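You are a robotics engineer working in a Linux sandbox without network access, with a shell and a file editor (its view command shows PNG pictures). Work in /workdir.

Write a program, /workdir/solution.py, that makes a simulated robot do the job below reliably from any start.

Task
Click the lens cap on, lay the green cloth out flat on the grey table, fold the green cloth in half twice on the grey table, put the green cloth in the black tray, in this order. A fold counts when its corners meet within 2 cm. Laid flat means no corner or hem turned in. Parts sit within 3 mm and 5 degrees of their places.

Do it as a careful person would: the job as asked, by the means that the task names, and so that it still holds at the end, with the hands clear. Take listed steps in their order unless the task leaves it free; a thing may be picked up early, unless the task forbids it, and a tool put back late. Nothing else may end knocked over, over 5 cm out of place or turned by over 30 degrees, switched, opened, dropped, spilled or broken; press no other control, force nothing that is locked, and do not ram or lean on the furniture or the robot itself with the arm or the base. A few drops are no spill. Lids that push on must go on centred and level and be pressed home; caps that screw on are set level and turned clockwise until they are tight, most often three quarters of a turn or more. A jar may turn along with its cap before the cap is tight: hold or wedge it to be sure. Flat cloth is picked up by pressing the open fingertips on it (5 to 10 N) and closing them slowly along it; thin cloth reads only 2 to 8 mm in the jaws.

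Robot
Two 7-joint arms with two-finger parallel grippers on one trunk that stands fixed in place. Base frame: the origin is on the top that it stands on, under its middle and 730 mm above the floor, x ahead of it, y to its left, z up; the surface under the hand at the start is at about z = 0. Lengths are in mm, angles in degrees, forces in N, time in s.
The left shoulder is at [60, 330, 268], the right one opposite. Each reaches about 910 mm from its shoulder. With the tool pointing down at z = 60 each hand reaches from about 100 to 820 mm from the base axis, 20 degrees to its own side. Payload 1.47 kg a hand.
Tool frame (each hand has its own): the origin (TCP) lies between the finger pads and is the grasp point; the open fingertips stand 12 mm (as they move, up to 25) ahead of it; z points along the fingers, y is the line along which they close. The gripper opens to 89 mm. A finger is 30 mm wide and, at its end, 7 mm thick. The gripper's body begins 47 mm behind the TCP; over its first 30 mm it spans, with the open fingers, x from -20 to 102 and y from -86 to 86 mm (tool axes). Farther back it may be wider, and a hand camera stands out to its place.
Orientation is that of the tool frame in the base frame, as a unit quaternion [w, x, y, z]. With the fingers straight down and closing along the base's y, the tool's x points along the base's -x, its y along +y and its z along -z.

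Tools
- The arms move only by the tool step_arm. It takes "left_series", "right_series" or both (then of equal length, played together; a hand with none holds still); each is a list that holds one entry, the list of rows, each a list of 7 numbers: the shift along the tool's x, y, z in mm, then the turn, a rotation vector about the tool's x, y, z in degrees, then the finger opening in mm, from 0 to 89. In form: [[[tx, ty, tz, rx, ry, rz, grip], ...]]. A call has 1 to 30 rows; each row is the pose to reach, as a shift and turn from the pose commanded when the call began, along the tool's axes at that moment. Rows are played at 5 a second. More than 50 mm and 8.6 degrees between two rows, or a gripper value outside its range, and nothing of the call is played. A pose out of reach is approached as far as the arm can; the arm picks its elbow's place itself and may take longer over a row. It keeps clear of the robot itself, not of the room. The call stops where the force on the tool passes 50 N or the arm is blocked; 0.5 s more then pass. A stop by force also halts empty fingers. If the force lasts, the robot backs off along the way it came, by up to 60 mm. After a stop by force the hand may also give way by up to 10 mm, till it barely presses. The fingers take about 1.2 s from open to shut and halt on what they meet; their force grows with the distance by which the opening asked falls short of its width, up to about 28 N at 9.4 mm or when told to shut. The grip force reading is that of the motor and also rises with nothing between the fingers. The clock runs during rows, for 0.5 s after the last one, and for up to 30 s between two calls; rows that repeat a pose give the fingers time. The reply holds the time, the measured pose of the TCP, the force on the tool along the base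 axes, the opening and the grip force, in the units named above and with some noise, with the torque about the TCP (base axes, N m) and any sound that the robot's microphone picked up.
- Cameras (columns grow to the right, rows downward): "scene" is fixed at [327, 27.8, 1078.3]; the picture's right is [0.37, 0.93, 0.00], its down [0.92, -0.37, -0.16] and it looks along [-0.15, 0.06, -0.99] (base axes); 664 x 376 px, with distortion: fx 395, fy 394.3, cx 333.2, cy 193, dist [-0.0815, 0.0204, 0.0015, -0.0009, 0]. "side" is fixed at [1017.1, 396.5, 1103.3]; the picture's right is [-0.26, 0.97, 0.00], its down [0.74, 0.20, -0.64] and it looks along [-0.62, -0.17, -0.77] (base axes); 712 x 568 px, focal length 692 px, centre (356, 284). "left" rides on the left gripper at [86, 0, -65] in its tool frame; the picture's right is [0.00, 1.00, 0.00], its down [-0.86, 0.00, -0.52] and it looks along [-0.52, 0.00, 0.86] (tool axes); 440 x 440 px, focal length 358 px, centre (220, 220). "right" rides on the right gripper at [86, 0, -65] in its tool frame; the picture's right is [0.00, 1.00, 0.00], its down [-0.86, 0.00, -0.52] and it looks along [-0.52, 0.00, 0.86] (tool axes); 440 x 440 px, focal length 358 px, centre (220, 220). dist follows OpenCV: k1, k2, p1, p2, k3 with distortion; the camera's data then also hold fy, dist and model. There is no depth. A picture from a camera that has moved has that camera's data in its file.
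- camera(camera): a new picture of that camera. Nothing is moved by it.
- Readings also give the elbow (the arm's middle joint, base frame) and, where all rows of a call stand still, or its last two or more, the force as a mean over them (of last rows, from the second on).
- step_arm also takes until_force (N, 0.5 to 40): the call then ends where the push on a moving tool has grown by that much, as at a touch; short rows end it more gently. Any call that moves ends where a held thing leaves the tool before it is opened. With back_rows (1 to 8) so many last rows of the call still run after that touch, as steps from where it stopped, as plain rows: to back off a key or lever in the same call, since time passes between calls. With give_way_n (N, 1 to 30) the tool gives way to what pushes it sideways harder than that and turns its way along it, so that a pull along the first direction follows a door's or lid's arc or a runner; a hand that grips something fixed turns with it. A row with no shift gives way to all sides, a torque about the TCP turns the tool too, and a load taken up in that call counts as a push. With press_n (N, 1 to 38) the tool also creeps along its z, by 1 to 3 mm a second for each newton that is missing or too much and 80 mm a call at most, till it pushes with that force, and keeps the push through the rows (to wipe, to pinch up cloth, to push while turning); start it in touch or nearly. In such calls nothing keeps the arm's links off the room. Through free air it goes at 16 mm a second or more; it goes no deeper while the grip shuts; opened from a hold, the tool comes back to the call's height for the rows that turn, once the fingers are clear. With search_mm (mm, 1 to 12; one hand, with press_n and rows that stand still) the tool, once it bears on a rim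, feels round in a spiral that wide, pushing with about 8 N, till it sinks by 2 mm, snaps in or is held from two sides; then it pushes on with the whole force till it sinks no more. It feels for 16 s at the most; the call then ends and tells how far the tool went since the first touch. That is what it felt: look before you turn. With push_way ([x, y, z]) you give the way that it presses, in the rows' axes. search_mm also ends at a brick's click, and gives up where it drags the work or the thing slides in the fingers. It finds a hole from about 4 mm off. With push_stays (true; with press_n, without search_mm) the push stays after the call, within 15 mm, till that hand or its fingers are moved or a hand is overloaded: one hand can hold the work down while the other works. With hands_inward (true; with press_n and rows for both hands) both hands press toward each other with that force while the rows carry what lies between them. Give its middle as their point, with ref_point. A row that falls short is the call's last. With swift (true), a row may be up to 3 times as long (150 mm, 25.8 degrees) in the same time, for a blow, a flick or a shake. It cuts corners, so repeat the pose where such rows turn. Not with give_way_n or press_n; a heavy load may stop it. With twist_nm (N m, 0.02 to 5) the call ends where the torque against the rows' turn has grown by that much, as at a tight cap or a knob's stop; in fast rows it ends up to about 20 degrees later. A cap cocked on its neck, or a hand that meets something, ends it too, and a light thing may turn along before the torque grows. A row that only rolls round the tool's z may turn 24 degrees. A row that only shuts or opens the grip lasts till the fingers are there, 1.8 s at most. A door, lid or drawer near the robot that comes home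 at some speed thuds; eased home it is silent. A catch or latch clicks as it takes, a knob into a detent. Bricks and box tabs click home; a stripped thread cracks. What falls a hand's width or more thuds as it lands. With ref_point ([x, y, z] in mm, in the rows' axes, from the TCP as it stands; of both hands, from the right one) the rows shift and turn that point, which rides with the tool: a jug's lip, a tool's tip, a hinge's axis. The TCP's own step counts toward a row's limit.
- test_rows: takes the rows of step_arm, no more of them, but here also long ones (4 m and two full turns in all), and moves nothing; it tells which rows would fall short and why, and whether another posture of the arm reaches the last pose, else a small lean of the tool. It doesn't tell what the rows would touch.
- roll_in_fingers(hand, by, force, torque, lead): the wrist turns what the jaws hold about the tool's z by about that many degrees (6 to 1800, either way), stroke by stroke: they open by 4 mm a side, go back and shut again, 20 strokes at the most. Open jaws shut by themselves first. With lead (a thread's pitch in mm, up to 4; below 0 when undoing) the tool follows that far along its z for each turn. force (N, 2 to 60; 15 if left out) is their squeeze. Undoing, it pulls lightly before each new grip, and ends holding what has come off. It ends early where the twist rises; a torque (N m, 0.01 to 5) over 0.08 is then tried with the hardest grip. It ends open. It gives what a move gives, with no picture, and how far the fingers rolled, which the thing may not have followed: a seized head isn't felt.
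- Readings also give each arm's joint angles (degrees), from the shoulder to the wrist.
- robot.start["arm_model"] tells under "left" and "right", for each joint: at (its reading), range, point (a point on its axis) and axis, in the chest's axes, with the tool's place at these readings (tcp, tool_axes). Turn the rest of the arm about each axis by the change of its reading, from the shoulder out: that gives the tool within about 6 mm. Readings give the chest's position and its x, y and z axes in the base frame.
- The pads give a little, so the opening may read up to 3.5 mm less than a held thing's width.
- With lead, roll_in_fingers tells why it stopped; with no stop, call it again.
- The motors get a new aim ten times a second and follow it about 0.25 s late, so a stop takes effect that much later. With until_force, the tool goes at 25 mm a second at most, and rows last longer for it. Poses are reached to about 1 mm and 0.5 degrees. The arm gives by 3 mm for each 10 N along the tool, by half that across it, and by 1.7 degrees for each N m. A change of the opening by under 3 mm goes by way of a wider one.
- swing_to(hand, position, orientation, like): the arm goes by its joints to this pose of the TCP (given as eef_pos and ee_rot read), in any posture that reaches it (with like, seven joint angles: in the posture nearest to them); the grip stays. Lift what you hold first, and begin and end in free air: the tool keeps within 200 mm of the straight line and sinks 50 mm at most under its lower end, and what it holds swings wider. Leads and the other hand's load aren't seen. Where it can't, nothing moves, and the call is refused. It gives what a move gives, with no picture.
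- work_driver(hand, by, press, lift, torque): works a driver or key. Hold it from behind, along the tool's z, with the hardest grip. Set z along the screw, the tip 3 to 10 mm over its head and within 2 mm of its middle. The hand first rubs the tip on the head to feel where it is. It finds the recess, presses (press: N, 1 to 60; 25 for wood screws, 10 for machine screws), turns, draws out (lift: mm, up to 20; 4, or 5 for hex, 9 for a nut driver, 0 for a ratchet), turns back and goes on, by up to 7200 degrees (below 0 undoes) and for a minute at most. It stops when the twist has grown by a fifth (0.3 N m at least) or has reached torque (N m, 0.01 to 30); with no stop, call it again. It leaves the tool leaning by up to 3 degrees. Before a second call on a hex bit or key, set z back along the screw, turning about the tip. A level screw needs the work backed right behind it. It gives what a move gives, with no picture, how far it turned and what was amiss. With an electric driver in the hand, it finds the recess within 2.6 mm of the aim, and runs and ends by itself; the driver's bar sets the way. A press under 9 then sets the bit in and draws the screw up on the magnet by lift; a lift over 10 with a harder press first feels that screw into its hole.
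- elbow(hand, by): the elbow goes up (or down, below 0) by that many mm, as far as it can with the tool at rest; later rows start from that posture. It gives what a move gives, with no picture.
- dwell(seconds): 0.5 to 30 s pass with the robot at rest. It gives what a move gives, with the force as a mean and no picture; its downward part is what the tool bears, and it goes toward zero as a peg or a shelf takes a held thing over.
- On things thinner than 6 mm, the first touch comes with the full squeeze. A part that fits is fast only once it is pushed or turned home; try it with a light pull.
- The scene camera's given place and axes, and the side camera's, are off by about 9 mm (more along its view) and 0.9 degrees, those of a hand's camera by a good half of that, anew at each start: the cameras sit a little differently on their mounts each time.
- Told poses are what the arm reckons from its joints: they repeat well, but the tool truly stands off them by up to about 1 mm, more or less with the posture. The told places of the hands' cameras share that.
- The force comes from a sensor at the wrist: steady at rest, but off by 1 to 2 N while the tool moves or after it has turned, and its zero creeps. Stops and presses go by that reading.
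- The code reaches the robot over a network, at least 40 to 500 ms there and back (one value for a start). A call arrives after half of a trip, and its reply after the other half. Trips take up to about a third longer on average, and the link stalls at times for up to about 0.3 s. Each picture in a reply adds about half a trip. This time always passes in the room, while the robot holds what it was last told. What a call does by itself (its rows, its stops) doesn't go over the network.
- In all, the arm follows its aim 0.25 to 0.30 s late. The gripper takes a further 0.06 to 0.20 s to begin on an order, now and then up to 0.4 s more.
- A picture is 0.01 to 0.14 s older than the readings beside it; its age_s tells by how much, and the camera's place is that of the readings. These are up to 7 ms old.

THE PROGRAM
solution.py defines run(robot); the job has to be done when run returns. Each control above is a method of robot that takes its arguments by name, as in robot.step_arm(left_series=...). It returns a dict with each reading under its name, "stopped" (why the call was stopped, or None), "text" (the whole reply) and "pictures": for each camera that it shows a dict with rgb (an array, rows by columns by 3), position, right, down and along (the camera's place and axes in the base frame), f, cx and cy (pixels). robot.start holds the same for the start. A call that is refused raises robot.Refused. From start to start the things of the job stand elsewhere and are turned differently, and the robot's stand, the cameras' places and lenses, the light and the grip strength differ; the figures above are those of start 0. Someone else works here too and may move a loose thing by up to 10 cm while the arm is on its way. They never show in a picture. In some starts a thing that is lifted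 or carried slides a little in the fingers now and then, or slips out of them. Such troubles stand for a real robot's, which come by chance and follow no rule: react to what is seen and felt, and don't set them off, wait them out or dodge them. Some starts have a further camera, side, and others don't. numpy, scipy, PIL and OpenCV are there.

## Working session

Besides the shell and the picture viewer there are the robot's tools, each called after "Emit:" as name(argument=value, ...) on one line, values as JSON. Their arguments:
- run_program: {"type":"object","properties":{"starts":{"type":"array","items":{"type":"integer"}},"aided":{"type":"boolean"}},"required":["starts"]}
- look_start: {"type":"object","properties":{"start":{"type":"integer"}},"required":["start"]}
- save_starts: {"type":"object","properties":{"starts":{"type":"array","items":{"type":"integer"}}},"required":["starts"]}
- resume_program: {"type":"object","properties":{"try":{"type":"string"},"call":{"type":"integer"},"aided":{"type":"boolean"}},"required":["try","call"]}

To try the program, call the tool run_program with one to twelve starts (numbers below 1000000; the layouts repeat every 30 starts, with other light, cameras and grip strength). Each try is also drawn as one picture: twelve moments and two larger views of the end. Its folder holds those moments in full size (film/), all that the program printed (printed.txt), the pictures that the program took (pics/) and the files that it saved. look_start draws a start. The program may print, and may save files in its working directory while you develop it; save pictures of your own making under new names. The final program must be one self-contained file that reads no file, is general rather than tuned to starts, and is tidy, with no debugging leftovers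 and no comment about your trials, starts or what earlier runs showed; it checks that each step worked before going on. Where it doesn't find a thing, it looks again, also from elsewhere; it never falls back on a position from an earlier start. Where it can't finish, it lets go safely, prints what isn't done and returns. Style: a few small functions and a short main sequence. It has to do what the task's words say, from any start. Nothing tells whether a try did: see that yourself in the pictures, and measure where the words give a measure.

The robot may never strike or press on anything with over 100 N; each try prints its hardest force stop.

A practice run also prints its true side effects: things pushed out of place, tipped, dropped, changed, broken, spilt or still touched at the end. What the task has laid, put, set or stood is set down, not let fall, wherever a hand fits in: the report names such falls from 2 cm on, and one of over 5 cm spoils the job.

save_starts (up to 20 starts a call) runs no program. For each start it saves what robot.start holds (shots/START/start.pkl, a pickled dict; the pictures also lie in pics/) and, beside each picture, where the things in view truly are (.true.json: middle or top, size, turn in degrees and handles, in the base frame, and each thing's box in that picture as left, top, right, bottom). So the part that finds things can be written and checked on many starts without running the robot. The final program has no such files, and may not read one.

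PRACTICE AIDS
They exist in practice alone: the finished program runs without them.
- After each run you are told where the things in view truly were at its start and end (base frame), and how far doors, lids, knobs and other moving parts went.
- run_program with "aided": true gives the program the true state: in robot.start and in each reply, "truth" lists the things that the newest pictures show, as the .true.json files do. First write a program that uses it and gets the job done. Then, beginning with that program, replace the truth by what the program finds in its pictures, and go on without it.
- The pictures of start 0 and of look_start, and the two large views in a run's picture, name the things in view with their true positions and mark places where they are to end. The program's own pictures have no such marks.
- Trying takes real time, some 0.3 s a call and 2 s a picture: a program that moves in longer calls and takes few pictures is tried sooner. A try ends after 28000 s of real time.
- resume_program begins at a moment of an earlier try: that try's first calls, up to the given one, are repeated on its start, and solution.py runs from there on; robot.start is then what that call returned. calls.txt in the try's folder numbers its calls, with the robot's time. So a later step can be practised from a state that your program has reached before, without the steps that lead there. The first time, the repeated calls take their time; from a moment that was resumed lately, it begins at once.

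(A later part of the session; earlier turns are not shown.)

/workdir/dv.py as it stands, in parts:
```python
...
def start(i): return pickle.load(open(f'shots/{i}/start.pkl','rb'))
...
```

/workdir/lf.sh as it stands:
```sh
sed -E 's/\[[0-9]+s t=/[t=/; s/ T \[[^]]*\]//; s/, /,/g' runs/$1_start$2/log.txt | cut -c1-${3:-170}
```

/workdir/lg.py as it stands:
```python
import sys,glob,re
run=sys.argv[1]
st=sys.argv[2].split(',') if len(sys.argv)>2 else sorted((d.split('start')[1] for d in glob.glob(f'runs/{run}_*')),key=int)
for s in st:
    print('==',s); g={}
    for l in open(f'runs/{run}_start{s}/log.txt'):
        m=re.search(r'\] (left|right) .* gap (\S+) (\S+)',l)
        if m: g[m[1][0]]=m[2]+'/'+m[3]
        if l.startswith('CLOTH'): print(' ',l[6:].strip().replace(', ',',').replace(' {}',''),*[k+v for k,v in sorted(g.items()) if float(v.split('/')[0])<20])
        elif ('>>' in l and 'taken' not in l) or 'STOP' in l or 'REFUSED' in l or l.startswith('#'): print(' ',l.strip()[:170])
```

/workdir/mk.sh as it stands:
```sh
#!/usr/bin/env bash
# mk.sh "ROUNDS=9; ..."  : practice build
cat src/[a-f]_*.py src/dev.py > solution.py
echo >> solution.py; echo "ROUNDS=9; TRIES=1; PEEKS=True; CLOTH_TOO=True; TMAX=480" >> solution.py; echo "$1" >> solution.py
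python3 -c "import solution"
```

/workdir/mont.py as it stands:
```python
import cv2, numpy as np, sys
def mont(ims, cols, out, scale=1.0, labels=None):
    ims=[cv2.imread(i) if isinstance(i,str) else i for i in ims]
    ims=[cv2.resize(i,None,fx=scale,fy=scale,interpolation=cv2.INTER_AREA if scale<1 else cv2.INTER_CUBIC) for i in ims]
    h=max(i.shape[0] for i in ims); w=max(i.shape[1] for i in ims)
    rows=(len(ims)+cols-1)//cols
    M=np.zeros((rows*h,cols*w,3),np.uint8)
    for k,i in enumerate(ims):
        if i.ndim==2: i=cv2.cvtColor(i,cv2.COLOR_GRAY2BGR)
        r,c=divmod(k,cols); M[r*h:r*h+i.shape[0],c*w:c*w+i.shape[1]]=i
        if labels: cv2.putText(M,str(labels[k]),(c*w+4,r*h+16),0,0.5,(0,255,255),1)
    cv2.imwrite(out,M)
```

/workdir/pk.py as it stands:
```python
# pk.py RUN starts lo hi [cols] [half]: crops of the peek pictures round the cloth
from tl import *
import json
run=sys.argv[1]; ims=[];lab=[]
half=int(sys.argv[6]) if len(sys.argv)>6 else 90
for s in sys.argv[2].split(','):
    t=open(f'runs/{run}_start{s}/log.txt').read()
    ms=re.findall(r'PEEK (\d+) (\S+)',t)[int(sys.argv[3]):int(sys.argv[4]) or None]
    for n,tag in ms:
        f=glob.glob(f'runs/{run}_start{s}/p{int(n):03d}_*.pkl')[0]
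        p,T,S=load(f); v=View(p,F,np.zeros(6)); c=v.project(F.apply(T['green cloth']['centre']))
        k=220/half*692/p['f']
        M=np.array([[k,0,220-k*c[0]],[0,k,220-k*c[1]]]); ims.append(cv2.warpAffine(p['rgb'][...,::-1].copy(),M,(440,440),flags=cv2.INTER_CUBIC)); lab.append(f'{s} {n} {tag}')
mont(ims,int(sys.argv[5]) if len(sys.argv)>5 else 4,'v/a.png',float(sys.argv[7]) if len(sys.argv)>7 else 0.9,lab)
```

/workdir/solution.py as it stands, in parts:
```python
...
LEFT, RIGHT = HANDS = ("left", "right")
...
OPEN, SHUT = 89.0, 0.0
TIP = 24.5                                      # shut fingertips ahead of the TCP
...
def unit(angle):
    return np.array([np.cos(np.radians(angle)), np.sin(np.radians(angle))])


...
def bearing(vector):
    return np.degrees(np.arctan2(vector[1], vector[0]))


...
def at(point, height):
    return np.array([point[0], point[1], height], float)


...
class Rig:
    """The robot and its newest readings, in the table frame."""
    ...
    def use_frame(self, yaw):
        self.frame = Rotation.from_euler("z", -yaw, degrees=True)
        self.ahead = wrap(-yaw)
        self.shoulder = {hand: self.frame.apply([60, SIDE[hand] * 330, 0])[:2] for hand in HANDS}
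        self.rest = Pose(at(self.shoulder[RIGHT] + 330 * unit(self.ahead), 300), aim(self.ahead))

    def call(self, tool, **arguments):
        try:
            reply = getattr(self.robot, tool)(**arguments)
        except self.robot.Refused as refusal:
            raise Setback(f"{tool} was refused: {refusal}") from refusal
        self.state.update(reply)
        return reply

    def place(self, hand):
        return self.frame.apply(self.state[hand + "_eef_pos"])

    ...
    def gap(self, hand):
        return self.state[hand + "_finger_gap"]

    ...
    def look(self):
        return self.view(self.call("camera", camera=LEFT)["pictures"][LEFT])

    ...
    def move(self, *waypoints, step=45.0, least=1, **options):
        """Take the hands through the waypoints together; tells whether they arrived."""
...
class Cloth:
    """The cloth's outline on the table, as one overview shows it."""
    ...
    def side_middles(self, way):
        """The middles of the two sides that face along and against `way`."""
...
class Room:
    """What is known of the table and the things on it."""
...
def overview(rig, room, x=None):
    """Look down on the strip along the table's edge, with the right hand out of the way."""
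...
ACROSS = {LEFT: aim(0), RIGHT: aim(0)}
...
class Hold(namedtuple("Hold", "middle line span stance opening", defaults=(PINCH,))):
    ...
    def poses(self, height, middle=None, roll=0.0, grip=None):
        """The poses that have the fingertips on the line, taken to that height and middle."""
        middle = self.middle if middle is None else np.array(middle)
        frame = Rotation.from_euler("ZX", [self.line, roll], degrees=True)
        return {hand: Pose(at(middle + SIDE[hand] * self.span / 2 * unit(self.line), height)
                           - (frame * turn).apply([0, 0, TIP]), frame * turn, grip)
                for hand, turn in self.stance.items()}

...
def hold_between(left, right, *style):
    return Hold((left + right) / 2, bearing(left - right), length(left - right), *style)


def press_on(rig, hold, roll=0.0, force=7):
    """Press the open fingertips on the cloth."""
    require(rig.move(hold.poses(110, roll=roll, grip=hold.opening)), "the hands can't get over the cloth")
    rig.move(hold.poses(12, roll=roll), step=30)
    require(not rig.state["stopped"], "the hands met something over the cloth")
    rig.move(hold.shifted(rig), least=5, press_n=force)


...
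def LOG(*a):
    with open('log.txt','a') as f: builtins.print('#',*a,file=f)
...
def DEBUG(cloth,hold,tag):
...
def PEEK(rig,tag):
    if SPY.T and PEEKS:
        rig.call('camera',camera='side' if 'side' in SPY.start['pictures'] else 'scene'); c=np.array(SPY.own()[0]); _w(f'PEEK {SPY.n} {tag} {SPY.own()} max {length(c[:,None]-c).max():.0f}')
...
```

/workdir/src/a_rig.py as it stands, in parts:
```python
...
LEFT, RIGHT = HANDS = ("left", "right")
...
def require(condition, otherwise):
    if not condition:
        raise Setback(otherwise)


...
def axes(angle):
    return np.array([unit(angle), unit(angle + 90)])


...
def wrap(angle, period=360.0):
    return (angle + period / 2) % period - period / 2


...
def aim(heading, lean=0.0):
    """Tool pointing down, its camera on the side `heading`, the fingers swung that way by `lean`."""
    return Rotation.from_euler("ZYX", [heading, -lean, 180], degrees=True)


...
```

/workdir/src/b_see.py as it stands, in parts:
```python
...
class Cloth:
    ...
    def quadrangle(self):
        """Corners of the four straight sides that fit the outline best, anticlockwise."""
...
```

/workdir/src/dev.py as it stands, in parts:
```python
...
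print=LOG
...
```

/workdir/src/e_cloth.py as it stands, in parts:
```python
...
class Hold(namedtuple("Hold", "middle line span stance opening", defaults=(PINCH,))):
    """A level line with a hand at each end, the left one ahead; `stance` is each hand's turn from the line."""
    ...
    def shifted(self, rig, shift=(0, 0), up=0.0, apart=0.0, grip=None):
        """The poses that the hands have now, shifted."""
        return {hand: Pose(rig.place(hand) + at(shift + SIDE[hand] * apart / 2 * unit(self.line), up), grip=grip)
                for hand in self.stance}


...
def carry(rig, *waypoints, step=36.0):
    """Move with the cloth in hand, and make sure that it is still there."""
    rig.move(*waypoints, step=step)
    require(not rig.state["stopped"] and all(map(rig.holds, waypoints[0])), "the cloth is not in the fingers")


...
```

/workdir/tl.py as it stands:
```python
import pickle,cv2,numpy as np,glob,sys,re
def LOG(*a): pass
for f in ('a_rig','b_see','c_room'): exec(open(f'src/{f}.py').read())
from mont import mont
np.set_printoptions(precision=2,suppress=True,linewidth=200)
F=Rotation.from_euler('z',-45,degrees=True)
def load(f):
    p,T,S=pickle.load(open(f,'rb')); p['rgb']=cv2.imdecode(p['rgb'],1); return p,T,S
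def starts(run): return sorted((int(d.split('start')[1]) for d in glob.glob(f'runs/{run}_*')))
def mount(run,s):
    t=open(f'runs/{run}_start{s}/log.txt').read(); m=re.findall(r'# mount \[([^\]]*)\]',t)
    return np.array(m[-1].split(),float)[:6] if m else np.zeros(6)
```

View /workdir/v/b.png

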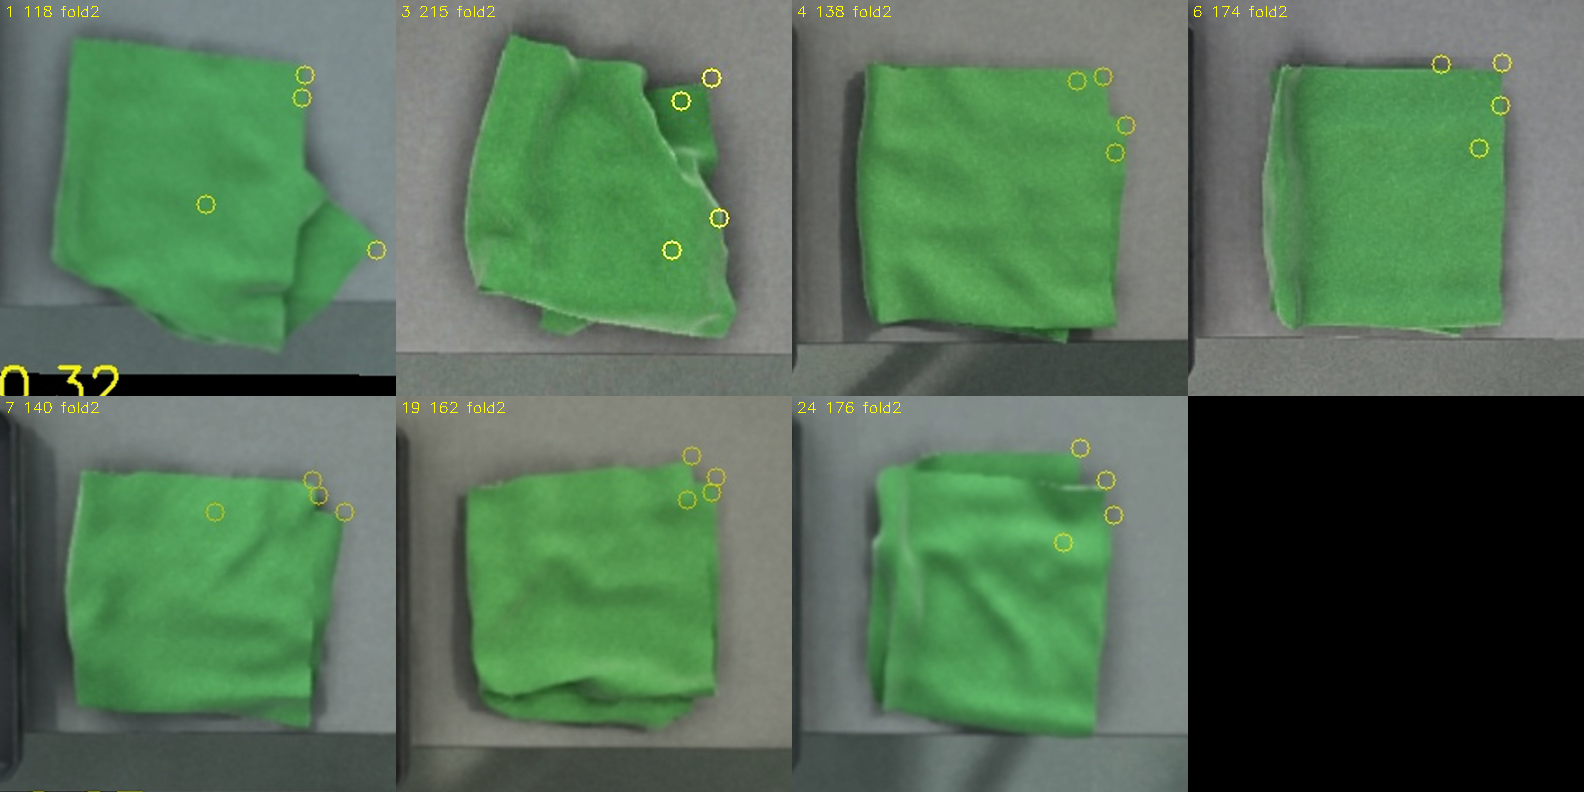

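```bash
cd /workdir && ls runs | sed 's/_.*//' | uniq -c | tr '\n' ' '; ls old old/src1 ex; grep -n -i "scoop\|sweep" -r old ex | head -30; ls runs/017_start4 | head -50 | tr '\n' ' '; bash lf.sh 017 4 200 | sed -n '/^143 /,/^152 /p'
```

```text
      1 003       1 004       4 005      12 006       1 007       1 008       1 009       1 010       1 011      12 012      12 013      12 014      12 015      12 016      12 017 ex:
e1.py
e2.py
e3.py
e4.py
e5.py
e6.py
lib0.py
m7.py
m8.py

old:
src1
src2

old/src1:
a_rig.py
b_see.py
b_things.py
c_room.py
d_cloth.py
dev.py
old/src2/e_cloth.py:37:def pinch(rig, hold, sweep=6.0, roll=0.0):
old/src2/e_cloth.py:38:    """Close the pressed fingertips slowly along the cloth, while the hands go across their line by `sweep`."""
old/src2/e_cloth.py:40:    rig.move(shifted(rig, hold, at(sweep * unit(hold.line + 90), 0), SHUT), least=12, press_n=7)
old/src2/e_cloth.py:271:    """Scoop the last crease up against a finger that pins the layers, and lay the cloth in the tray."""
old/src2/e_cloth.py:275:    bite, sweep, roll = [(12, 22, 7), (2, 22, 7), (12, 3, 7)][VARIANT % 3]
old/src2/e_cloth.py:278:    pinch(rig, hold, sweep=sweep, roll=roll)
calls.txt d058.jpg d068.jpg d083.jpg d100.jpg d108.jpg d123.jpg d138.jpg film film.png log.txt p003_left.pkl p005_left.pkl p007_left.pkl p009_left.pkl p011_left.pkl p013_left.pkl p015_left.pkl p017_left.pkl p019_left.pkl p022_left.pkl p026_left.pkl p029_left.pkl p031_left.pkl p033_left.pkl p044_left.pkl p046_left.pkl p055_left.pkl p058_left.pkl p068_left.pkl p083_left.pkl p093_side.pkl p100_left.pkl p108_left.pkl p117_side.pkl p123_left.pkl p132_side.pkl p138_left.pkl p141_left.pkl p148_side.pkl p150_side.pkl pics printed.txt solution.py 143 [t=255.7] left [322.3,-168.0,36.3] F [-0.3,0.0,0.2] gap 59.5 0.1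 q [30,0,7,158,-14,13,0] E [283,137,561] 
143 [t=255.7] right [313.2,-295.4,35.5] F [0.4,0.1,-0.1] gap 60.0 0.0 q [9,26,28,123,20,32,65] E [-37,-356,509] 
144 [t=257.4] left [322.3,-169.8,24.8] F [-2.3,3.0,7.8] gap 60.8 2.6 q [30,4,6,158,-17,11,3] E [288,122,557] {'press_n': 7}
144 [t=257.4] right [314.6,-293.5,27.4] F [-3.4,-2.3,8.1] gap 61.2 3.7 q [10,28,27,123,19,32,66] E [-31,-358,505] {'press_n': 7}
145 [t=259.3] left [350.4,-171.8,28.2] F [-1.3,-0.5,4.3] gap 5.5 19.1 q [27,4,5,157,-15,11,-3] E [293,123,557] {'press_n': 7}
145 [t=259.3] right [342.7,-295.1,30.6] F [-1.5,0.6,6.9] gap 6.5 23.3 q [12,31,26,117,17,33,68] E [-17,-361,495] {'press_n': 7}
146 [t=260.3] left [350.6,-171.8,28.2] F [-1.7,-0.6,4.2] gap 5.5 19.3 q [27,4,5,157,-15,11,-3] E [293,123,557] {'press_n': 3}
146 [t=260.3] right [342.7,-295.1,31.1] F [-0.8,1.4,4.6] gap 6.0 22.8 q [12,31,26,117,17,34,68] E [-18,-360,495] {'press_n': 3}
147 [t=261.2] left [350.9,-171.0,39.5] F [-0.6,-2.7,-0.2] gap 4.8 18.1 q [27,1,6,157,-11,13,-6] E [288,136,560] 
147 [t=261.2] right [341.7,-294.7,40.6] F [1.1,2.2,-0.2] gap 4.8 19.8 q [12,30,26,117,18,35,68] E [-23,-358,499] 
148 cam side
PEEK 148 pinched ([[454,-158,1],[475,-208,1],[484,-190,1],[470,-158,1]],0.24,42.0) max 54
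# gaps 4.8 4.8
149 [t=266.2] left [162.6,-174.1,51.0] F [0.5,-8.1,1.1] gap 4.8 17.7 q [39,1,23,154,-9,17,25] E [261,138,561] 
149 [t=266.2] right [170.1,-298.8,58.2] F [7.6,9.0,22.3] gap 5.2 20.4 q [3,2,29,147,34,39,50] E [-130,-296,559] 
150 cam side
PEEK 150 rim ([[247,-138,1],[277,-182,1],[276,-161,1],[250,-133,1]],0.21,59.0) max 56
151 [t=268.6] left [110.9,-175.7,47.8] F [0.5,-3.2,0.3] gap 4.8 17.9 q [44,5,25,150,-18,18,40] E [255,120,556] 
151 [t=268.6] right [119.6,-299.6,58.6] F [0.4,2.8,2.0] gap 5.2 19.1 q [3,-7,28,156,40,41,43] E [-167,-265,565] 
151  >> stopped in row 8 (right hand): the force on the tool passed its limit at 50 N (the readings are from after the stop); the commanded pose is now the measured one
# Gave up,as the cloth is not in the fingers. Not done: spread the cloth,fold it and put it in the tray; slide the tray back.
152 [t=270.2] left [110.5,-179.1,36.4] F [-0.6,-2.2,2.3] gap 4.8 17.0 q [45,8,22,149,-24,16,45] E [256,105,552] {'until_force': 5}
```

```bash
cd /workdir && wc -l ex/*; for f in ex/e2.py ex/e3.py ex/m7.py ex/m8.py; do echo "## $f"; cat $f | cut -c1-160 | head -45; done; python3 - <<'E'
from tl import *
p,T,S=load('runs/017_start4/p138_left.pkl'); print(T['green cloth'])
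E
```

```text
   17 ex/e1.py
   22 ex/e2.py
   29 ex/e3.py
   28 ex/e4.py
   16 ex/e5.py
   22 ex/e6.py
  135 ex/lib0.py
   22 ex/m7.py
   32 ex/m8.py
  323 total
## ex/e2.py
def run(robot):
    b=Bot(robot)
    c=b.cloth(('side',))
    p=c[np.argmin(c[:,2])]+A(0,0,15)
    R=down(90,80)
    b.go('right',p+A(0,-150,20),R,70)
    b.cloth(('right',))
    b.go('right',p+A(0,-10,0),R)
    b.cloth(('right',))
    b.go('right',g=0)
    b.cloth(('right',))
    b.go2({'left':([400,250,400],),'right':([400,-80,350],down(90,45))})
    b.cloth(('right','side'))
    b.go('right',[400,-80,500],down(90,0))
    b.go('left',g=89)
    b.go('left',[400,350,450])
    b.cloth(('right','side'))
    b.swing('left',[400,200,300],down(-90,45))
    b.cloth(('left','side'))
    for yaw in (45,0,-45):
        b.go('right',R=down(yaw))
        b.cloth(('left',))
## ex/e3.py
def run(robot):
    b=Bot(robot)
    cap=A(*b.T['lens cap']['centre']); lens=A(*b.T['camera lens']['centre']); tray=b.T['black tray']
    d={h:[np.linalg.norm((p-SH[h])[:2]) for p in (cap,lens)] for h in SH}; print(d)
    h='right' if max(d['right'])<700 else 'left'
    b.swing('right',[380,-200,300],aim(20),natural('right',[380,-200,300]))
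    if h=='left': b.swing('left',[330,450,300],aim(25),natural('left',[330,450,300]))
    else: b.swing('left',[250,600,350],aim(55),natural('left',[250,600,300]))
    R=aim(bearing(cap-SH[h]))
    b.go(h,[cap[0],cap[1],150],R,75); b.cam(h)
    b.go(h,[cap[0],cap[1],60]); b.cam(h)
    b.go(h,[cap[0],cap[1],23])
    print(b.go(h,g=45)['text'][:100]); b.cam(h)
    b.go(h,[cap[0],cap[1],140]); b.cam(h); print(b.T['lens cap'])
    R=aim(bearing(lens-SH[h]))
    b.go(h,[lens[0],lens[1],140],R); b.cam(h)
    b.go(h,[lens[0],lens[1],92],R); b.cam(h); print(b.T['lens cap'])
    rep=b.go(h,[lens[0],lens[1],70],R,until_force=3)
    rep=b.go(h,n=4,press_n=20,search_mm=4); print([l for l in rep['text'].split('\n') if not l.startswith(('left_','right_','chest'))],list(rep))
    b.cam(h); print(b.T['lens cap'],b.T['camera lens'])
    b.go(h,g=75)
    b.go(h,[lens[0],lens[1],160]); b.cam(h); print(b.T['lens cap'],b.T['camera lens'])
    if h=='left': b.go(h,[300,500,300])
    u=unit(tray['yaw']); p=A(*tray['centre'])-138*u
    R=aim(tray['yaw']-90)
    b.go('right',[p[0],p[1],150],R,30); b.cam('right')
    b.go('right',[p[0],p[1],36]); b.go('right',g=0); b.cam('right')
    b.go('right',b.pos('right')-30*u,until_force=10); b.cam('right'); print(b.T['black tray'])
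    b.go('right',g=30); b.go('right',b.pos('right')+[0,0,100])
## ex/m7.py
def true_room(rig):
    room=Room(-325.0,655.0); T=SPY.T
    room.lens=rig.frame.apply(T['camera lens']['centre'])[:2] if 'camera lens' in T else np.array([300.,100])
    room.tray=np.array([50.,-235]); return room
def clear_true(rig,room):
    T=SPY.T; tray=T.get('black tray') or T['cloth tray']
    rig.swing(RIGHT,np.array([150,-300,250.]),aim(0)); rig.swing(LEFT,np.array([480,-60,330.]),aim(-65))
    cloth=survey(rig,room); DEBUG(cloth,{},'start')
    p=cloth.outline.mean(0)+(-75,0)
    pinch(rig,{LEFT:(p,aim(-90))},floor=12)
    carry(rig,{LEFT:[Pose(at(p,300)),Pose(np.array([500,-120,480.]))]})
    yaw=tray['yaw']-45; tc=rig.frame.apply(tray.get('centre') or tray['top'])[:2]; p=tc+118*unit(yaw-90)-30*unit(yaw)
    rig.move({RIGHT:[Pose(at(p,110),aim(yaw),30),Pose(at(p,36))]}); rig.go(RIGHT,grip=0)
    rig.move({RIGHT:[Pose(np.array([p[0]-40,-355,36]),aim(0)),Pose(np.array([20,-355,36.]))]},step=30)
    rig.go(RIGHT,grip=30); rig.move({RIGHT:[Pose(np.array([20,-355,80.])),Pose(np.array([60,-330,150.]))]})
    drag_out(rig,room)
def run(robot):
    rig=Rig(robot,45); room=true_room(rig)
    clear_true(rig,room)
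    cloth=spread_cloth(rig,room,7)
    cloth=fold_twice(rig,room,cloth)
    put_in_tray(rig,room,cloth,room.tray)
## ex/m8.py
def polar_path(rig,goal,lean):
    S=rig.shoulder[LEFT]; a=rig.place(LEFT); b0=bearing(a[:2]-S); b1=bearing(goal[:2]-S); r0=length(a[:2]-S); r1=length(goal[:2]-S)
    n=int(abs(b1-b0)/7)+1
    return [Pose(at(S+(r0+t*(r1-r0))*unit(b0+t*(b1-b0)),a[2]+t*(goal[2]-a[2])),aim(b0+t*(b1-b0),lean)) for t in np.arange(1,n+1)/n]
def near(rig,p,z,lean):
    b=bearing(p[:2]-rig.shoulder[LEFT]); v=viewpoint(at(p,z),200,b,lean-19)
    rig.move({LEFT:polar_path(rig,v.place,lean)}); rig.look(LEFT)
def run(robot):
    rig=Rig(robot,45); T=SPY.T; P=lambda n: rig.frame.apply(T[n]['centre'])
    rig.swing(RIGHT,np.array([120,-280,250.]),aim(0)); rig.swing(LEFT,np.array([446,-92,400.]),aim(-60))
    for h in (-140,0,-90):
        rig.move({LEFT:[viewpoint(np.array([420,-100,0.]),600,h)]}); rig.look(LEFT)
    S=rig.shoulder[LEFT]; cap=P('lens cap'); lens=P('camera lens'); L=-25
    rnd=np.random.default_rng(int(cap[0]*7+cap[1]))
    rig.go(LEFT,at(S+330*unit(-60),250),aim(-60,L))
    near(rig,lens,60,L); near(rig,cap,16,L)
    b=bearing(cap[:2]-S); turn=aim(b,L)
    tip=at(cap[:2]-8*unit(b),9.0); tcp=tip-turn.apply([0,0,21.5])
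    r=rig.call('test_rows',left_series=[rig.rows(LEFT,[Pose(tcp+(0,0,40),turn,80),Pose(tcp,turn,80),Pose(at(S+60*unit(b),30),aim(b),80)])]); LOG({k:v for k,v in
    rig.move({LEFT:[Pose(tcp+(0,0,40),turn,80),Pose(tcp)]}); rig.go(LEFT,grip=40)
    hold=rig.turn(LEFT).inv().apply(at(cap,0)-rig.place(LEFT))
    rig.go(LEFT,at(tcp,130)); rig.look(LEFT)
    near(rig,lens,60,L); lens=P('camera lens')
    b=bearing(lens[:2]-S); turn=aim(b,L); off=rnd.choice([0,1.5,3,4.5])*unit(rnd.uniform(0,360)); LOG('offset',off.round(1),length(off))
    seat=at(lens[:2]+off,53)-turn.apply(hold)
    rig.move({LEFT:[Pose(seat+(0,0,35),turn),Pose(seat+(0,0,11))]}); rig.look(LEFT); LOG('seat',seat.round(1))
    down=rig.turn(LEFT).inv().apply([0,0,-1]).tolist()
    for f in (6,18,34):
        rig.go(LEFT,least=4,press_n=f,push_way=down); rig.look(LEFT); LOG(f,T['lens cap'],T['camera lens']['centre'])
    rig.go(LEFT,rig.place(LEFT)+(0,0,8)); rig.call('dwell',seconds=0.5); rig.look(LEFT); LOG('pull',T['lens cap']['centre'],T['camera lens']['centre'],rig.state
    rig.go(LEFT,least=3,press_n=3,push_way=down)
    rig.go(LEFT,grip=80); rig.rise(130,[LEFT]); near(rig,lens,60,L)
{'name': 'green cloth', 'centre': [439.0, 104.0, 5.0], 'corners': [[433.0, 221.0, 1.0], [319.0, 114.0, 11.0], [439.0, 0.0, 13.0], [552.0, 108.0, 19.0]], 'top_z': 24.0, 'own_corners': [[423.0, 207.0, 1.0], [474.0, 191.0, 1.0], [466.0, 209.0, 1.0], [433.0, 221.0, 1.0]], 'lies_open': 0.3}
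```

```bash
cd /workdir && python3 pk.py 017 4,19 -4 0 4 110 1.0
```

```text
(no output)
```

View /workdir/v/a.png

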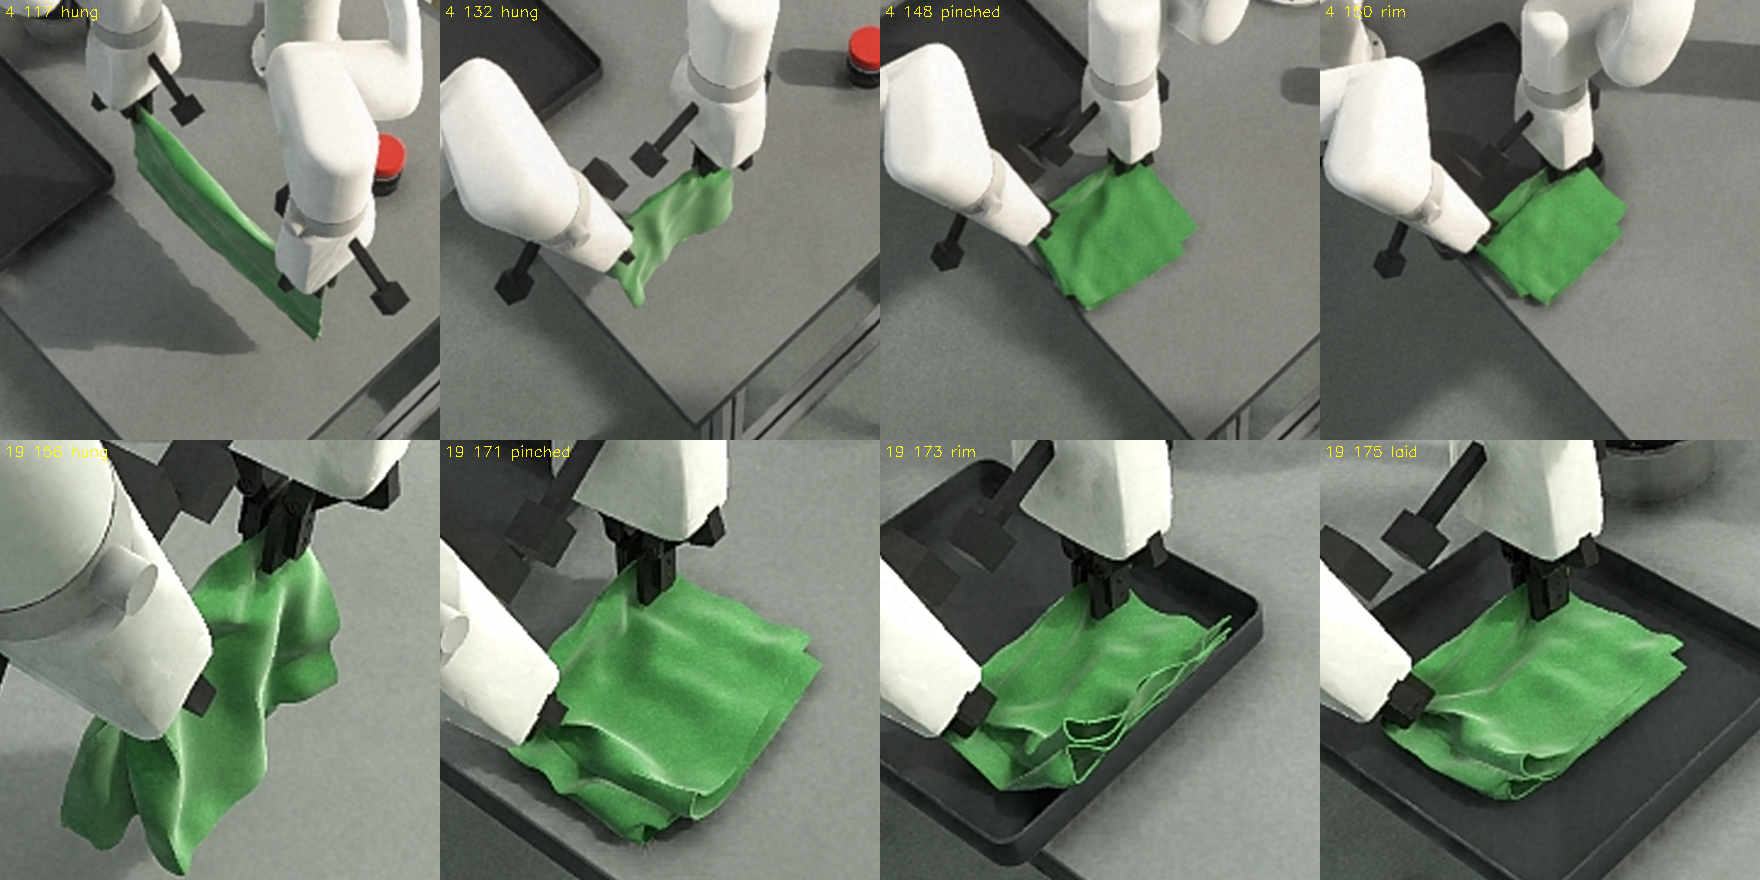

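```bash
cd /workdir && mkdir -p old/src3 && cp src/* old/src3/ && cat kin.py | head -40; cat > rs.sh <<'E'
#!/usr/bin/env bash
# rs.sh RUN_startN ex/file.py : practice build for a resume; the file defines trial(rig, room)
bash mk.sh "$3"
python3 - "$1" "$2" <<'P'
import sys,re
t=open(f'runs/{sys.argv[1]}/log.txt').read()
err=[float(v) for v in re.search(r'# mount \[([^\]]*)\]',t)[1].split()][:6]
yaw,edge,end=map(float,re.search(r'# table (\S+) (\S+) (\S+)',t).groups())
open('solution.py','a').write(f'''
def _run(robot):
    rig=Rig(robot); rig.use_frame({yaw}); rig.camera_error=np.array({err})
    LOG('mount',rig.camera_error); LOG('table',{yaw},{edge},{end})
    rig.grip={{h:(SHUT if rig.gap(h)<12 else rig.grip[h]) for h in HANDS}}
    try: rig.call('camera',camera='side'); SPY.start['pictures']={{'side':0}}
    except Setback: pass
    rig.call('camera',camera='scene')
    T=SPY.T; tray=T.get('black tray') or T['cloth tray']
    room=Room({edge},{end},at(rig.frame.apply(tray.get('centre') or tray['top']),tray['yaw']-{yaw}))
    room.tray_home=np.array([440.,-150,0]); room.lens=rig.frame.apply((T.get('camera lens') or dict(centre=[192,286,30]))['centre'])
    trial(rig,room)
'''+open(sys.argv[2]).read())
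P
python3 -c "import solution"
E
cat > ex/s1.py <<'E'
def trial(rig,room):
    cloth=Cloth(rig.look(),6)
    left,right=cloth.side_middles(0)
    u=unit(bearing(left-right))
    hold=hold_between(left-30*u,right+30*u,ACROSS,50)
    hold=hold._replace(middle=hold.middle+(0,25))
    PEEK(rig,'before')
    press_on(rig,hold)
    PEEK(rig,'pressed')
    height=rig.place(RIGHT)[2]-TIP
    for line,middle in ((0,hold.middle+(0,30)),(45,(430,-170)),(90,(420,-193))):
        rig.move(hold._replace(line=line).poses(height,middle),step=14,press_n=7)
        PEEK(rig,'slid')
    cloth=Cloth(overview(rig,room),6); DEBUG(cloth,None,'fold1')
E
bash rs.sh 017_start19 ex/s1.py
```

```text
from dv import *
from scipy.spatial.transform import Rotation as Rot
np.set_printoptions(precision=2, suppress=True, linewidth=200)
M=start(0)['arm_model']
def fk(h,q):
    m=M[h]; R=np.eye(3); t=np.zeros(3); P=[];Ax=[]
    for a,p,ax,qi in zip(m['at'],m['point'],m['axis'],q):
        p=np.array(p); P.append(R@p+t); Ax.append(R@ax)
        r=Rot.from_rotvec(np.array(ax)*np.radians(qi-a)).as_matrix()
        t=t+R@(p-r@p); R=R@r
    return R@m['tcp']+t+[0,0,268], R@np.array(m['tool_axes']).T, np.array(P)+[0,0,268], np.array(Ax)
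if __name__=='__main__':
    for h in M: print(*fk(h,[0,0,0,180,0,90,0]),sep='\n')
```

Emit:
resume_program(try="017_start19", call=147, aided=true)

```text
start 19: the program ran to its end; ended at 314 s after 19 calls; force stops 0; side effects: cloth tray was pushed out of place; picture: runs/018_start19/film.png
truly, at the start (base frame, mm): camera lens middle [192.0, 286.0, 30.0], turned 10.0 degrees; lens cap middle [244.0, 454.0, 8.0], turned -122.0 degrees; green cloth middle [448.0, 241.0, 27.0], its own corners [[371.0, 213.0, 5.0], [446.0, 260.0, 5.0], [594.0, 288.0, 1.0], [381.0, 272.0, 5.0]], 25% lying open; grey table top [-7.0, 35.0, 0.0], turned 45.0 degrees; cloth tray top [401.0, 160.0, 4.0], turned 55.0 degrees; black tray middle [401.0, 160.0, 15.0], turned 55.0 degrees
truly, at the end (base frame, mm): camera lens middle [192.0, 286.0, 30.0], turned 10.0 degrees; lens cap middle [192.0, 286.0, 60.0], turned -175.0 degrees; green cloth middle [451.0, 183.0, 4.0], its own corners [[510.0, 19.0, -3.0], [520.0, 27.0, -3.0], [286.0, 238.0, 2.0], [290.0, 246.0, 1.0]], 47% lying open; grey table top [-7.0, 35.0, 0.0], turned 45.0 degrees; cloth tray top [255.0, -79.0, 4.0], turned 46.0 degrees; black tray middle [255.0, -79.0, 15.0], turned 46.0 degrees
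```

```bash
cd /workdir; ls runs | tail -1; python3 lg.py 018; bash lf.sh 018 19 110 | grep right
```

```text
018_start19
== 19
  # NIP 32
  # mount [  1.05   3.35 -11.22   0.34  -0.07  -0.34]
  # table 45.5 -329.0 657.0
  16  >> left hand out of reach, approached as far as the arm can: row 14 (row 14: the arm would meet the robot's body; short by 5.0 mm and 2.0 degrees)
  19 t=314 fold1 sp 0.47 | ([[374,-347,-3],[387,-349,-3],[371,-34,2],[379,-31,1]],0.47,27.0) [9,13,313,315,316,318]
5 [t=290.5] right [319.3,-182.9,134.1] F [-0.3,-0.3,0.0] gap 49.6 0.1 q [19,19,39,113,-16,52,22] E [-55,-305,5
6 [t=292.0] right [320.2,-183.4,36.5] F [-0.1,-0.2,0.7] gap 49.6 0.0 q [23,31,34,116,-26,41,29] E [-6,-320,497
7 [t=294.2] right [321.2,-183.0,25.1] F [-1.6,-0.7,7.6] gap 50.3 1.0 q [24,32,33,116,-27,39,30] E [-1,-320,492
9 [t=295.8] right [320.4,-158.7,25.1] F [-0.4,-1.7,6.6] gap 50.3 1.0 q [26,33,33,114,-28,40,32] E [5,-312,489]
11 [t=298.4] right [343.7,-253.6,25.2] F [0.1,1.1,7.3] gap 50.3 1.6 q [10,38,40,112,-34,43,-21] E [1,-368,476]
13 [t=301.0] right [422.6,-316.1,25.3] F [0.4,-0.1,7.0] gap 50.3 2.1 q [9,52,43,88,-41,56,-71] E [36,-398,416]
15 [t=302.7] right [420.4,-317.3,124.7] F [2.1,-0.5,-0.8] gap 49.6 0.0 q [6,44,48,86,-34,66,-74] E [11,-387,45
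16 [t=307.1] right [200.7,-429.0,227.9] F [0.3,-0.3,0.1] gap 49.6 0.1 q [-24,-13,45,127,10,63,-41] E [-168,-23
18 [t=313.6] right [42.3,-508.6,299.5] F [-0.1,-0.4,0.1] gap 49.6 0.1 q [0,-30,0,133,0,77,0] E [-260,-207,549]
```

```bash
cd /workdir && cat > ex/lib2.py <<'E'
def tips(rig,hands): return [(rig.place(h)+rig.turn(h).apply([0,0,TIP])).round(1).tolist() for h in hands]
def slide_to_edge(rig,room,cloth,way,x,hold,over=31):
    side,opposite=cloth.side_middles(way)
    turn=wrap(-90-bearing(side-opposite))
    goal=np.array([x,room.edge-over])+(hold.middle-side)@axes(turn)
    press_on(rig,hold)
    height=np.mean(tips(rig,hold.stance),0)[2]
    rig.move(*(hold._replace(line=hold.line+t*turn).poses(height,hold.middle+t*t*(goal-hold.middle)) for t in np.linspace(0,1,13)[1:]),step=18,press_n=7)
    rig.move(hold.shifted(rig,up=30),step=15)
def clamp(rig,hold,roll,opening=76):
    def on(u,z,g):
        c=np.array([u,z])+g/2*unit(roll)+12.5*(g/89)**3*unit(roll-90)
        return hold.poses(c[1],hold.middle+c[0]*unit(hold.line+90),roll,g)
    under=np.array([-27,-5])+24*unit(roll-90)
    require(rig.move(on(*(under-110*unit(roll-90)),opening)),'no approach')
    require(rig.move(on(*under,opening),step=25),'not under')
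    PEEK(rig,'under')
    rig.move(on(-8,-5,opening),on(0,5,opening-15),on(0,5,0),least=4)
    rig.move(hold.shifted(rig),least=2)
    PEEK(rig,'clamped'); LOG('gaps',[rig.gap(h) for h in hold.stance],tips(rig,hold.stance))
def fold_over(rig,hold,roll,end):
    P=lambda t,z,r: hold.poses(z,hold.middle+t*(end-hold.middle),r)
    carry(rig,P(0.1,40,roll),P(0.35,100,15),P(0.55,108,5),step=20)
    PEEK(rig,'apex')
    carry(rig,P(0.85,48,-5),P(1,9,-10),step=14)
    PEEK(rig,'down')
    rig.move(hold.shifted(rig,14*unit(hold.line+90),up=2,grip=30),hold.shifted(rig,20*unit(hold.line+90),up=45),least=4)
    PEEK(rig,'released')
E
cat > ex/s2.py <<'E'
def trial(rig,room):
    room.edge=-325-3.5
    cloth=Cloth(rig.look(),3)
    left,right=cloth.side_middles(0)
    u=unit(bearing(left-right))
    hold=hold_between(left-30*u,right+65*u,ACROSS,50)
    slide_to_edge(rig,room,cloth,180,420,hold._replace(middle=hold.middle+(0,25)))
    cloth=Cloth(overview(rig,room),2); DEBUG(cloth,None,'fold1')
    near,far=cloth.side_middles(-90); v=unit(bearing(far-near)); LOG(near.round(),far.round())
    w=unit(bearing(v)-90)
    hold=Hold(near+24*v-15*w,bearing(w),0,{RIGHT:aim(0)})
    clamp(rig,hold,35)
    fold_over(rig,hold,35,far-24*v-15*w)
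    cloth=Cloth(overview(rig,room),6); DEBUG(cloth,None,'fold2')
E
cat ex/lib2.py ex/s2.py > ex/cur.py; bash rs.sh 017_start19 ex/cur.py
```

```text
(no output)
```

Emit:
resume_program(try="017_start19", call=147, aided=true)

```text
start 19: the program ran to its end; ended at 336 s after 29 calls; force stops 0; side effects: cloth tray was pushed out of place; picture: runs/019_start19/film.png
truly, at the start (base frame, mm): camera lens middle [192.0, 286.0, 30.0], turned 10.0 degrees; lens cap middle [244.0, 454.0, 8.0], turned -122.0 degrees; green cloth middle [448.0, 241.0, 27.0], its own corners [[371.0, 213.0, 5.0], [446.0, 260.0, 5.0], [594.0, 288.0, 1.0], [381.0, 272.0, 5.0]], 25% lying open; grey table top [-7.0, 35.0, 0.0], turned 45.0 degrees; cloth tray top [401.0, 160.0, 4.0], turned 55.0 degrees; black tray middle [401.0, 160.0, 15.0], turned 55.0 degrees
truly, at the end (base frame, mm): camera lens middle [192.0, 286.0, 30.0], turned 10.0 degrees; lens cap middle [192.0, 286.0, 60.0], turned -175.0 degrees; green cloth middle [375.0, 215.0, 8.0], its own corners [[307.0, 193.0, 33.0], [297.0, 211.0, 22.0], [274.0, 210.0, 2.0], [275.0, 225.0, 1.0]], 24% lying open; grey table top [-7.0, 35.0, 0.0], turned 45.0 degrees; cloth tray top [255.0, -79.0, 4.0], turned 46.0 degrees; black tray middle [255.0, -79.0, 15.0], turned 46.0 degrees
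```

```bash
cd /workdir; python3 lg.py 019; python3 pk.py 019 19 -5 0 5 110 0.9
```

```text
== 19
  # NIP 32
  # mount [  1.05   3.35 -11.22   0.34  -0.07  -0.34]
  # table 45.5 -329.0 657.0
  13 t=310 fold1 sp 0.46 | ([[348,-345,-22],[360,-350,-17],[349,-45,3],[357,-42,1]],0.48,26.0) [9,14,301,304,306,309]
  # [ 420. -349.] [423. -47.]
  # gaps [2.7] [[406.9, -325.1, 7.1]]
  29 t=336 fold2 sp 0.24 | ([[354,-81,33],[359,-61,22],[342,-45,2],[354,-35,1]],0.24,43.0) [16,23,31,34,49,56]
```

View /workdir/v/a.png

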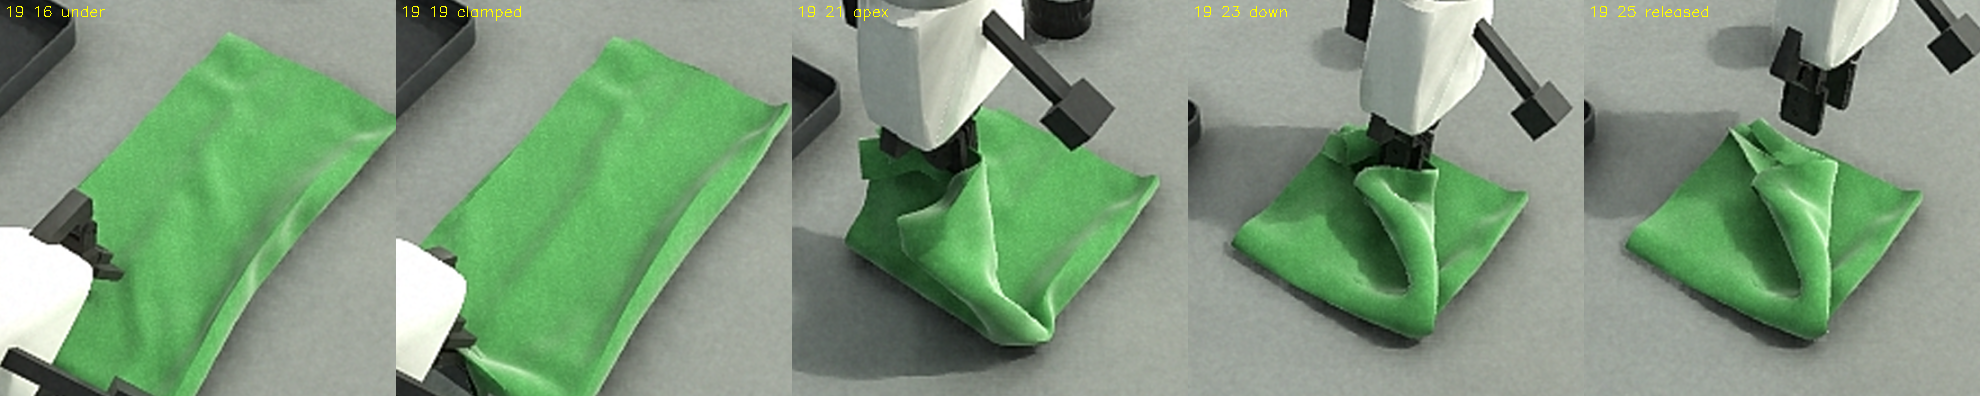

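```bash
cd /workdir && cat > ex/s3.py <<'E'
CLOSE={LEFT:aim(0,-12),RIGHT:aim(0,12)}
def trial(rig,room):
    cloth=Cloth(rig.look(),3)
    left,right=cloth.side_middles(0)
    u=unit(bearing(left-right))
    hold=hold_between(left-30*u,right+65*u,ACROSS,50)
    slide_to_edge(rig,room,cloth,180,400,hold._replace(middle=hold.middle+(0,25)),24)
    cloth=Cloth(overview(rig,room),2); DEBUG(cloth,None,'fold1')
    near,far=cloth.side_middles(-90); v=unit(bearing(far-near)); LOG(near.round(),far.round(),cloth.quadrangle().round().tolist())
    w=unit(bearing(v)-90)
    hold=Hold(near+24*v,bearing(w),125,CLOSE)
    clamp(rig,hold,28)
    fold_over(rig,hold,28,far-24*v)
    cloth=Cloth(overview(rig,room),6); DEBUG(cloth,None,'fold2')
E
cat ex/lib2.py ex/s3.py > ex/cur.py; bash rs.sh 017_start19 ex/cur.py
```

```text
(no output)
```

Emit:
resume_program(try="017_start19", call=147, aided=true)

```text
start 19: the program ran to its end; ended at 338 s after 29 calls; force stops 0; side effects: cloth tray was pushed out of place; picture: runs/020_start19/film.png
truly, at the start (base frame, mm): camera lens middle [192.0, 286.0, 30.0], turned 10.0 degrees; lens cap middle [244.0, 454.0, 8.0], turned -122.0 degrees; green cloth middle [448.0, 241.0, 27.0], its own corners [[371.0, 213.0, 5.0], [446.0, 260.0, 5.0], [594.0, 288.0, 1.0], [381.0, 272.0, 5.0]], 25% lying open; grey table top [-7.0, 35.0, 0.0], turned 45.0 degrees; cloth tray top [401.0, 160.0, 4.0], turned 55.0 degrees; black tray middle [401.0, 160.0, 15.0], turned 55.0 degrees
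truly, at the end (base frame, mm): camera lens middle [192.0, 286.0, 30.0], turned 10.0 degrees; lens cap middle [192.0, 286.0, 60.0], turned -175.0 degrees; green cloth middle [360.0, 211.0, 5.0], its own corners [[251.0, 215.0, 4.0], [255.0, 225.0, 4.0], [258.0, 202.0, 1.0], [262.0, 209.0, 1.0]], 27% lying open; grey table top [-7.0, 35.0, 0.0], turned 45.0 degrees; cloth tray top [255.0, -79.0, 4.0], turned 46.0 degrees; black tray middle [255.0, -79.0, 15.0], turned 46.0 degrees
```

```bash
cd /workdir; python3 lg.py 020; grep PEEK runs/020*/log.txt; python3 pk.py 020 19 -5 0 5 110 0.9
```

```text
== 19
  # NIP 32
  # mount [  1.05   3.35 -11.22   0.34  -0.07  -0.34]
  # table 45.5 -329.0 657.0
  13 t=310 fold1 sp 0.48 | ([[327,-349,-9],[340,-350,-8],[328,-38,4],[337,-35,1]],0.48,26.0) [10,13,311,312,314,315]
  # [ 400. -351.] [402. -40.] [[324.0, -348.0], [476.0, -354.0], [475.0, -40.0], [329.0, -41.0]]
  14  >> left hand out of reach, approached as far as the arm can: row 14 (row 14: the arm is stretched; short by 4.0 mm and 1.0 degrees)
  # gaps [3.6, 2.4] [[462.4, -327.4, 6.2], [338.0, -327.0, 6.2]]
  29 t=337 fold2 sp 0.26 | ([[330,-25,4],[339,-21,4],[325,-40,1],[333,-37,1]],0.27,22.0) [9,10,13,16,17,24]
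PEEK 16 under ([[327, -346, -13], [340, -346, -13], [328, -38, 4], [337, -35, 1]], 0.48, 25.0) max 311
PEEK 19 clamped ([[333, -337, 30], [347, -339, 35], [327, -48, 3], [334, -45, 1]], 0.47, 37.0) max 296
PEEK 21 apex ([[332, -182, 135], [346, -182, 140], [327, -48, 3], [334, -45, 1]], 0.28, 140.0) max 196
PEEK 23 down ([[331, -55, 36], [346, -54, 40], [327, -40, 4], [334, -38, 1]], 0.25, 44.0) max 44
PEEK 25 released ([[330, -25, 4], [339, -21, 4], [325, -40, 1], [333, -37, 1]], 0.27, 22.0) max 24
```

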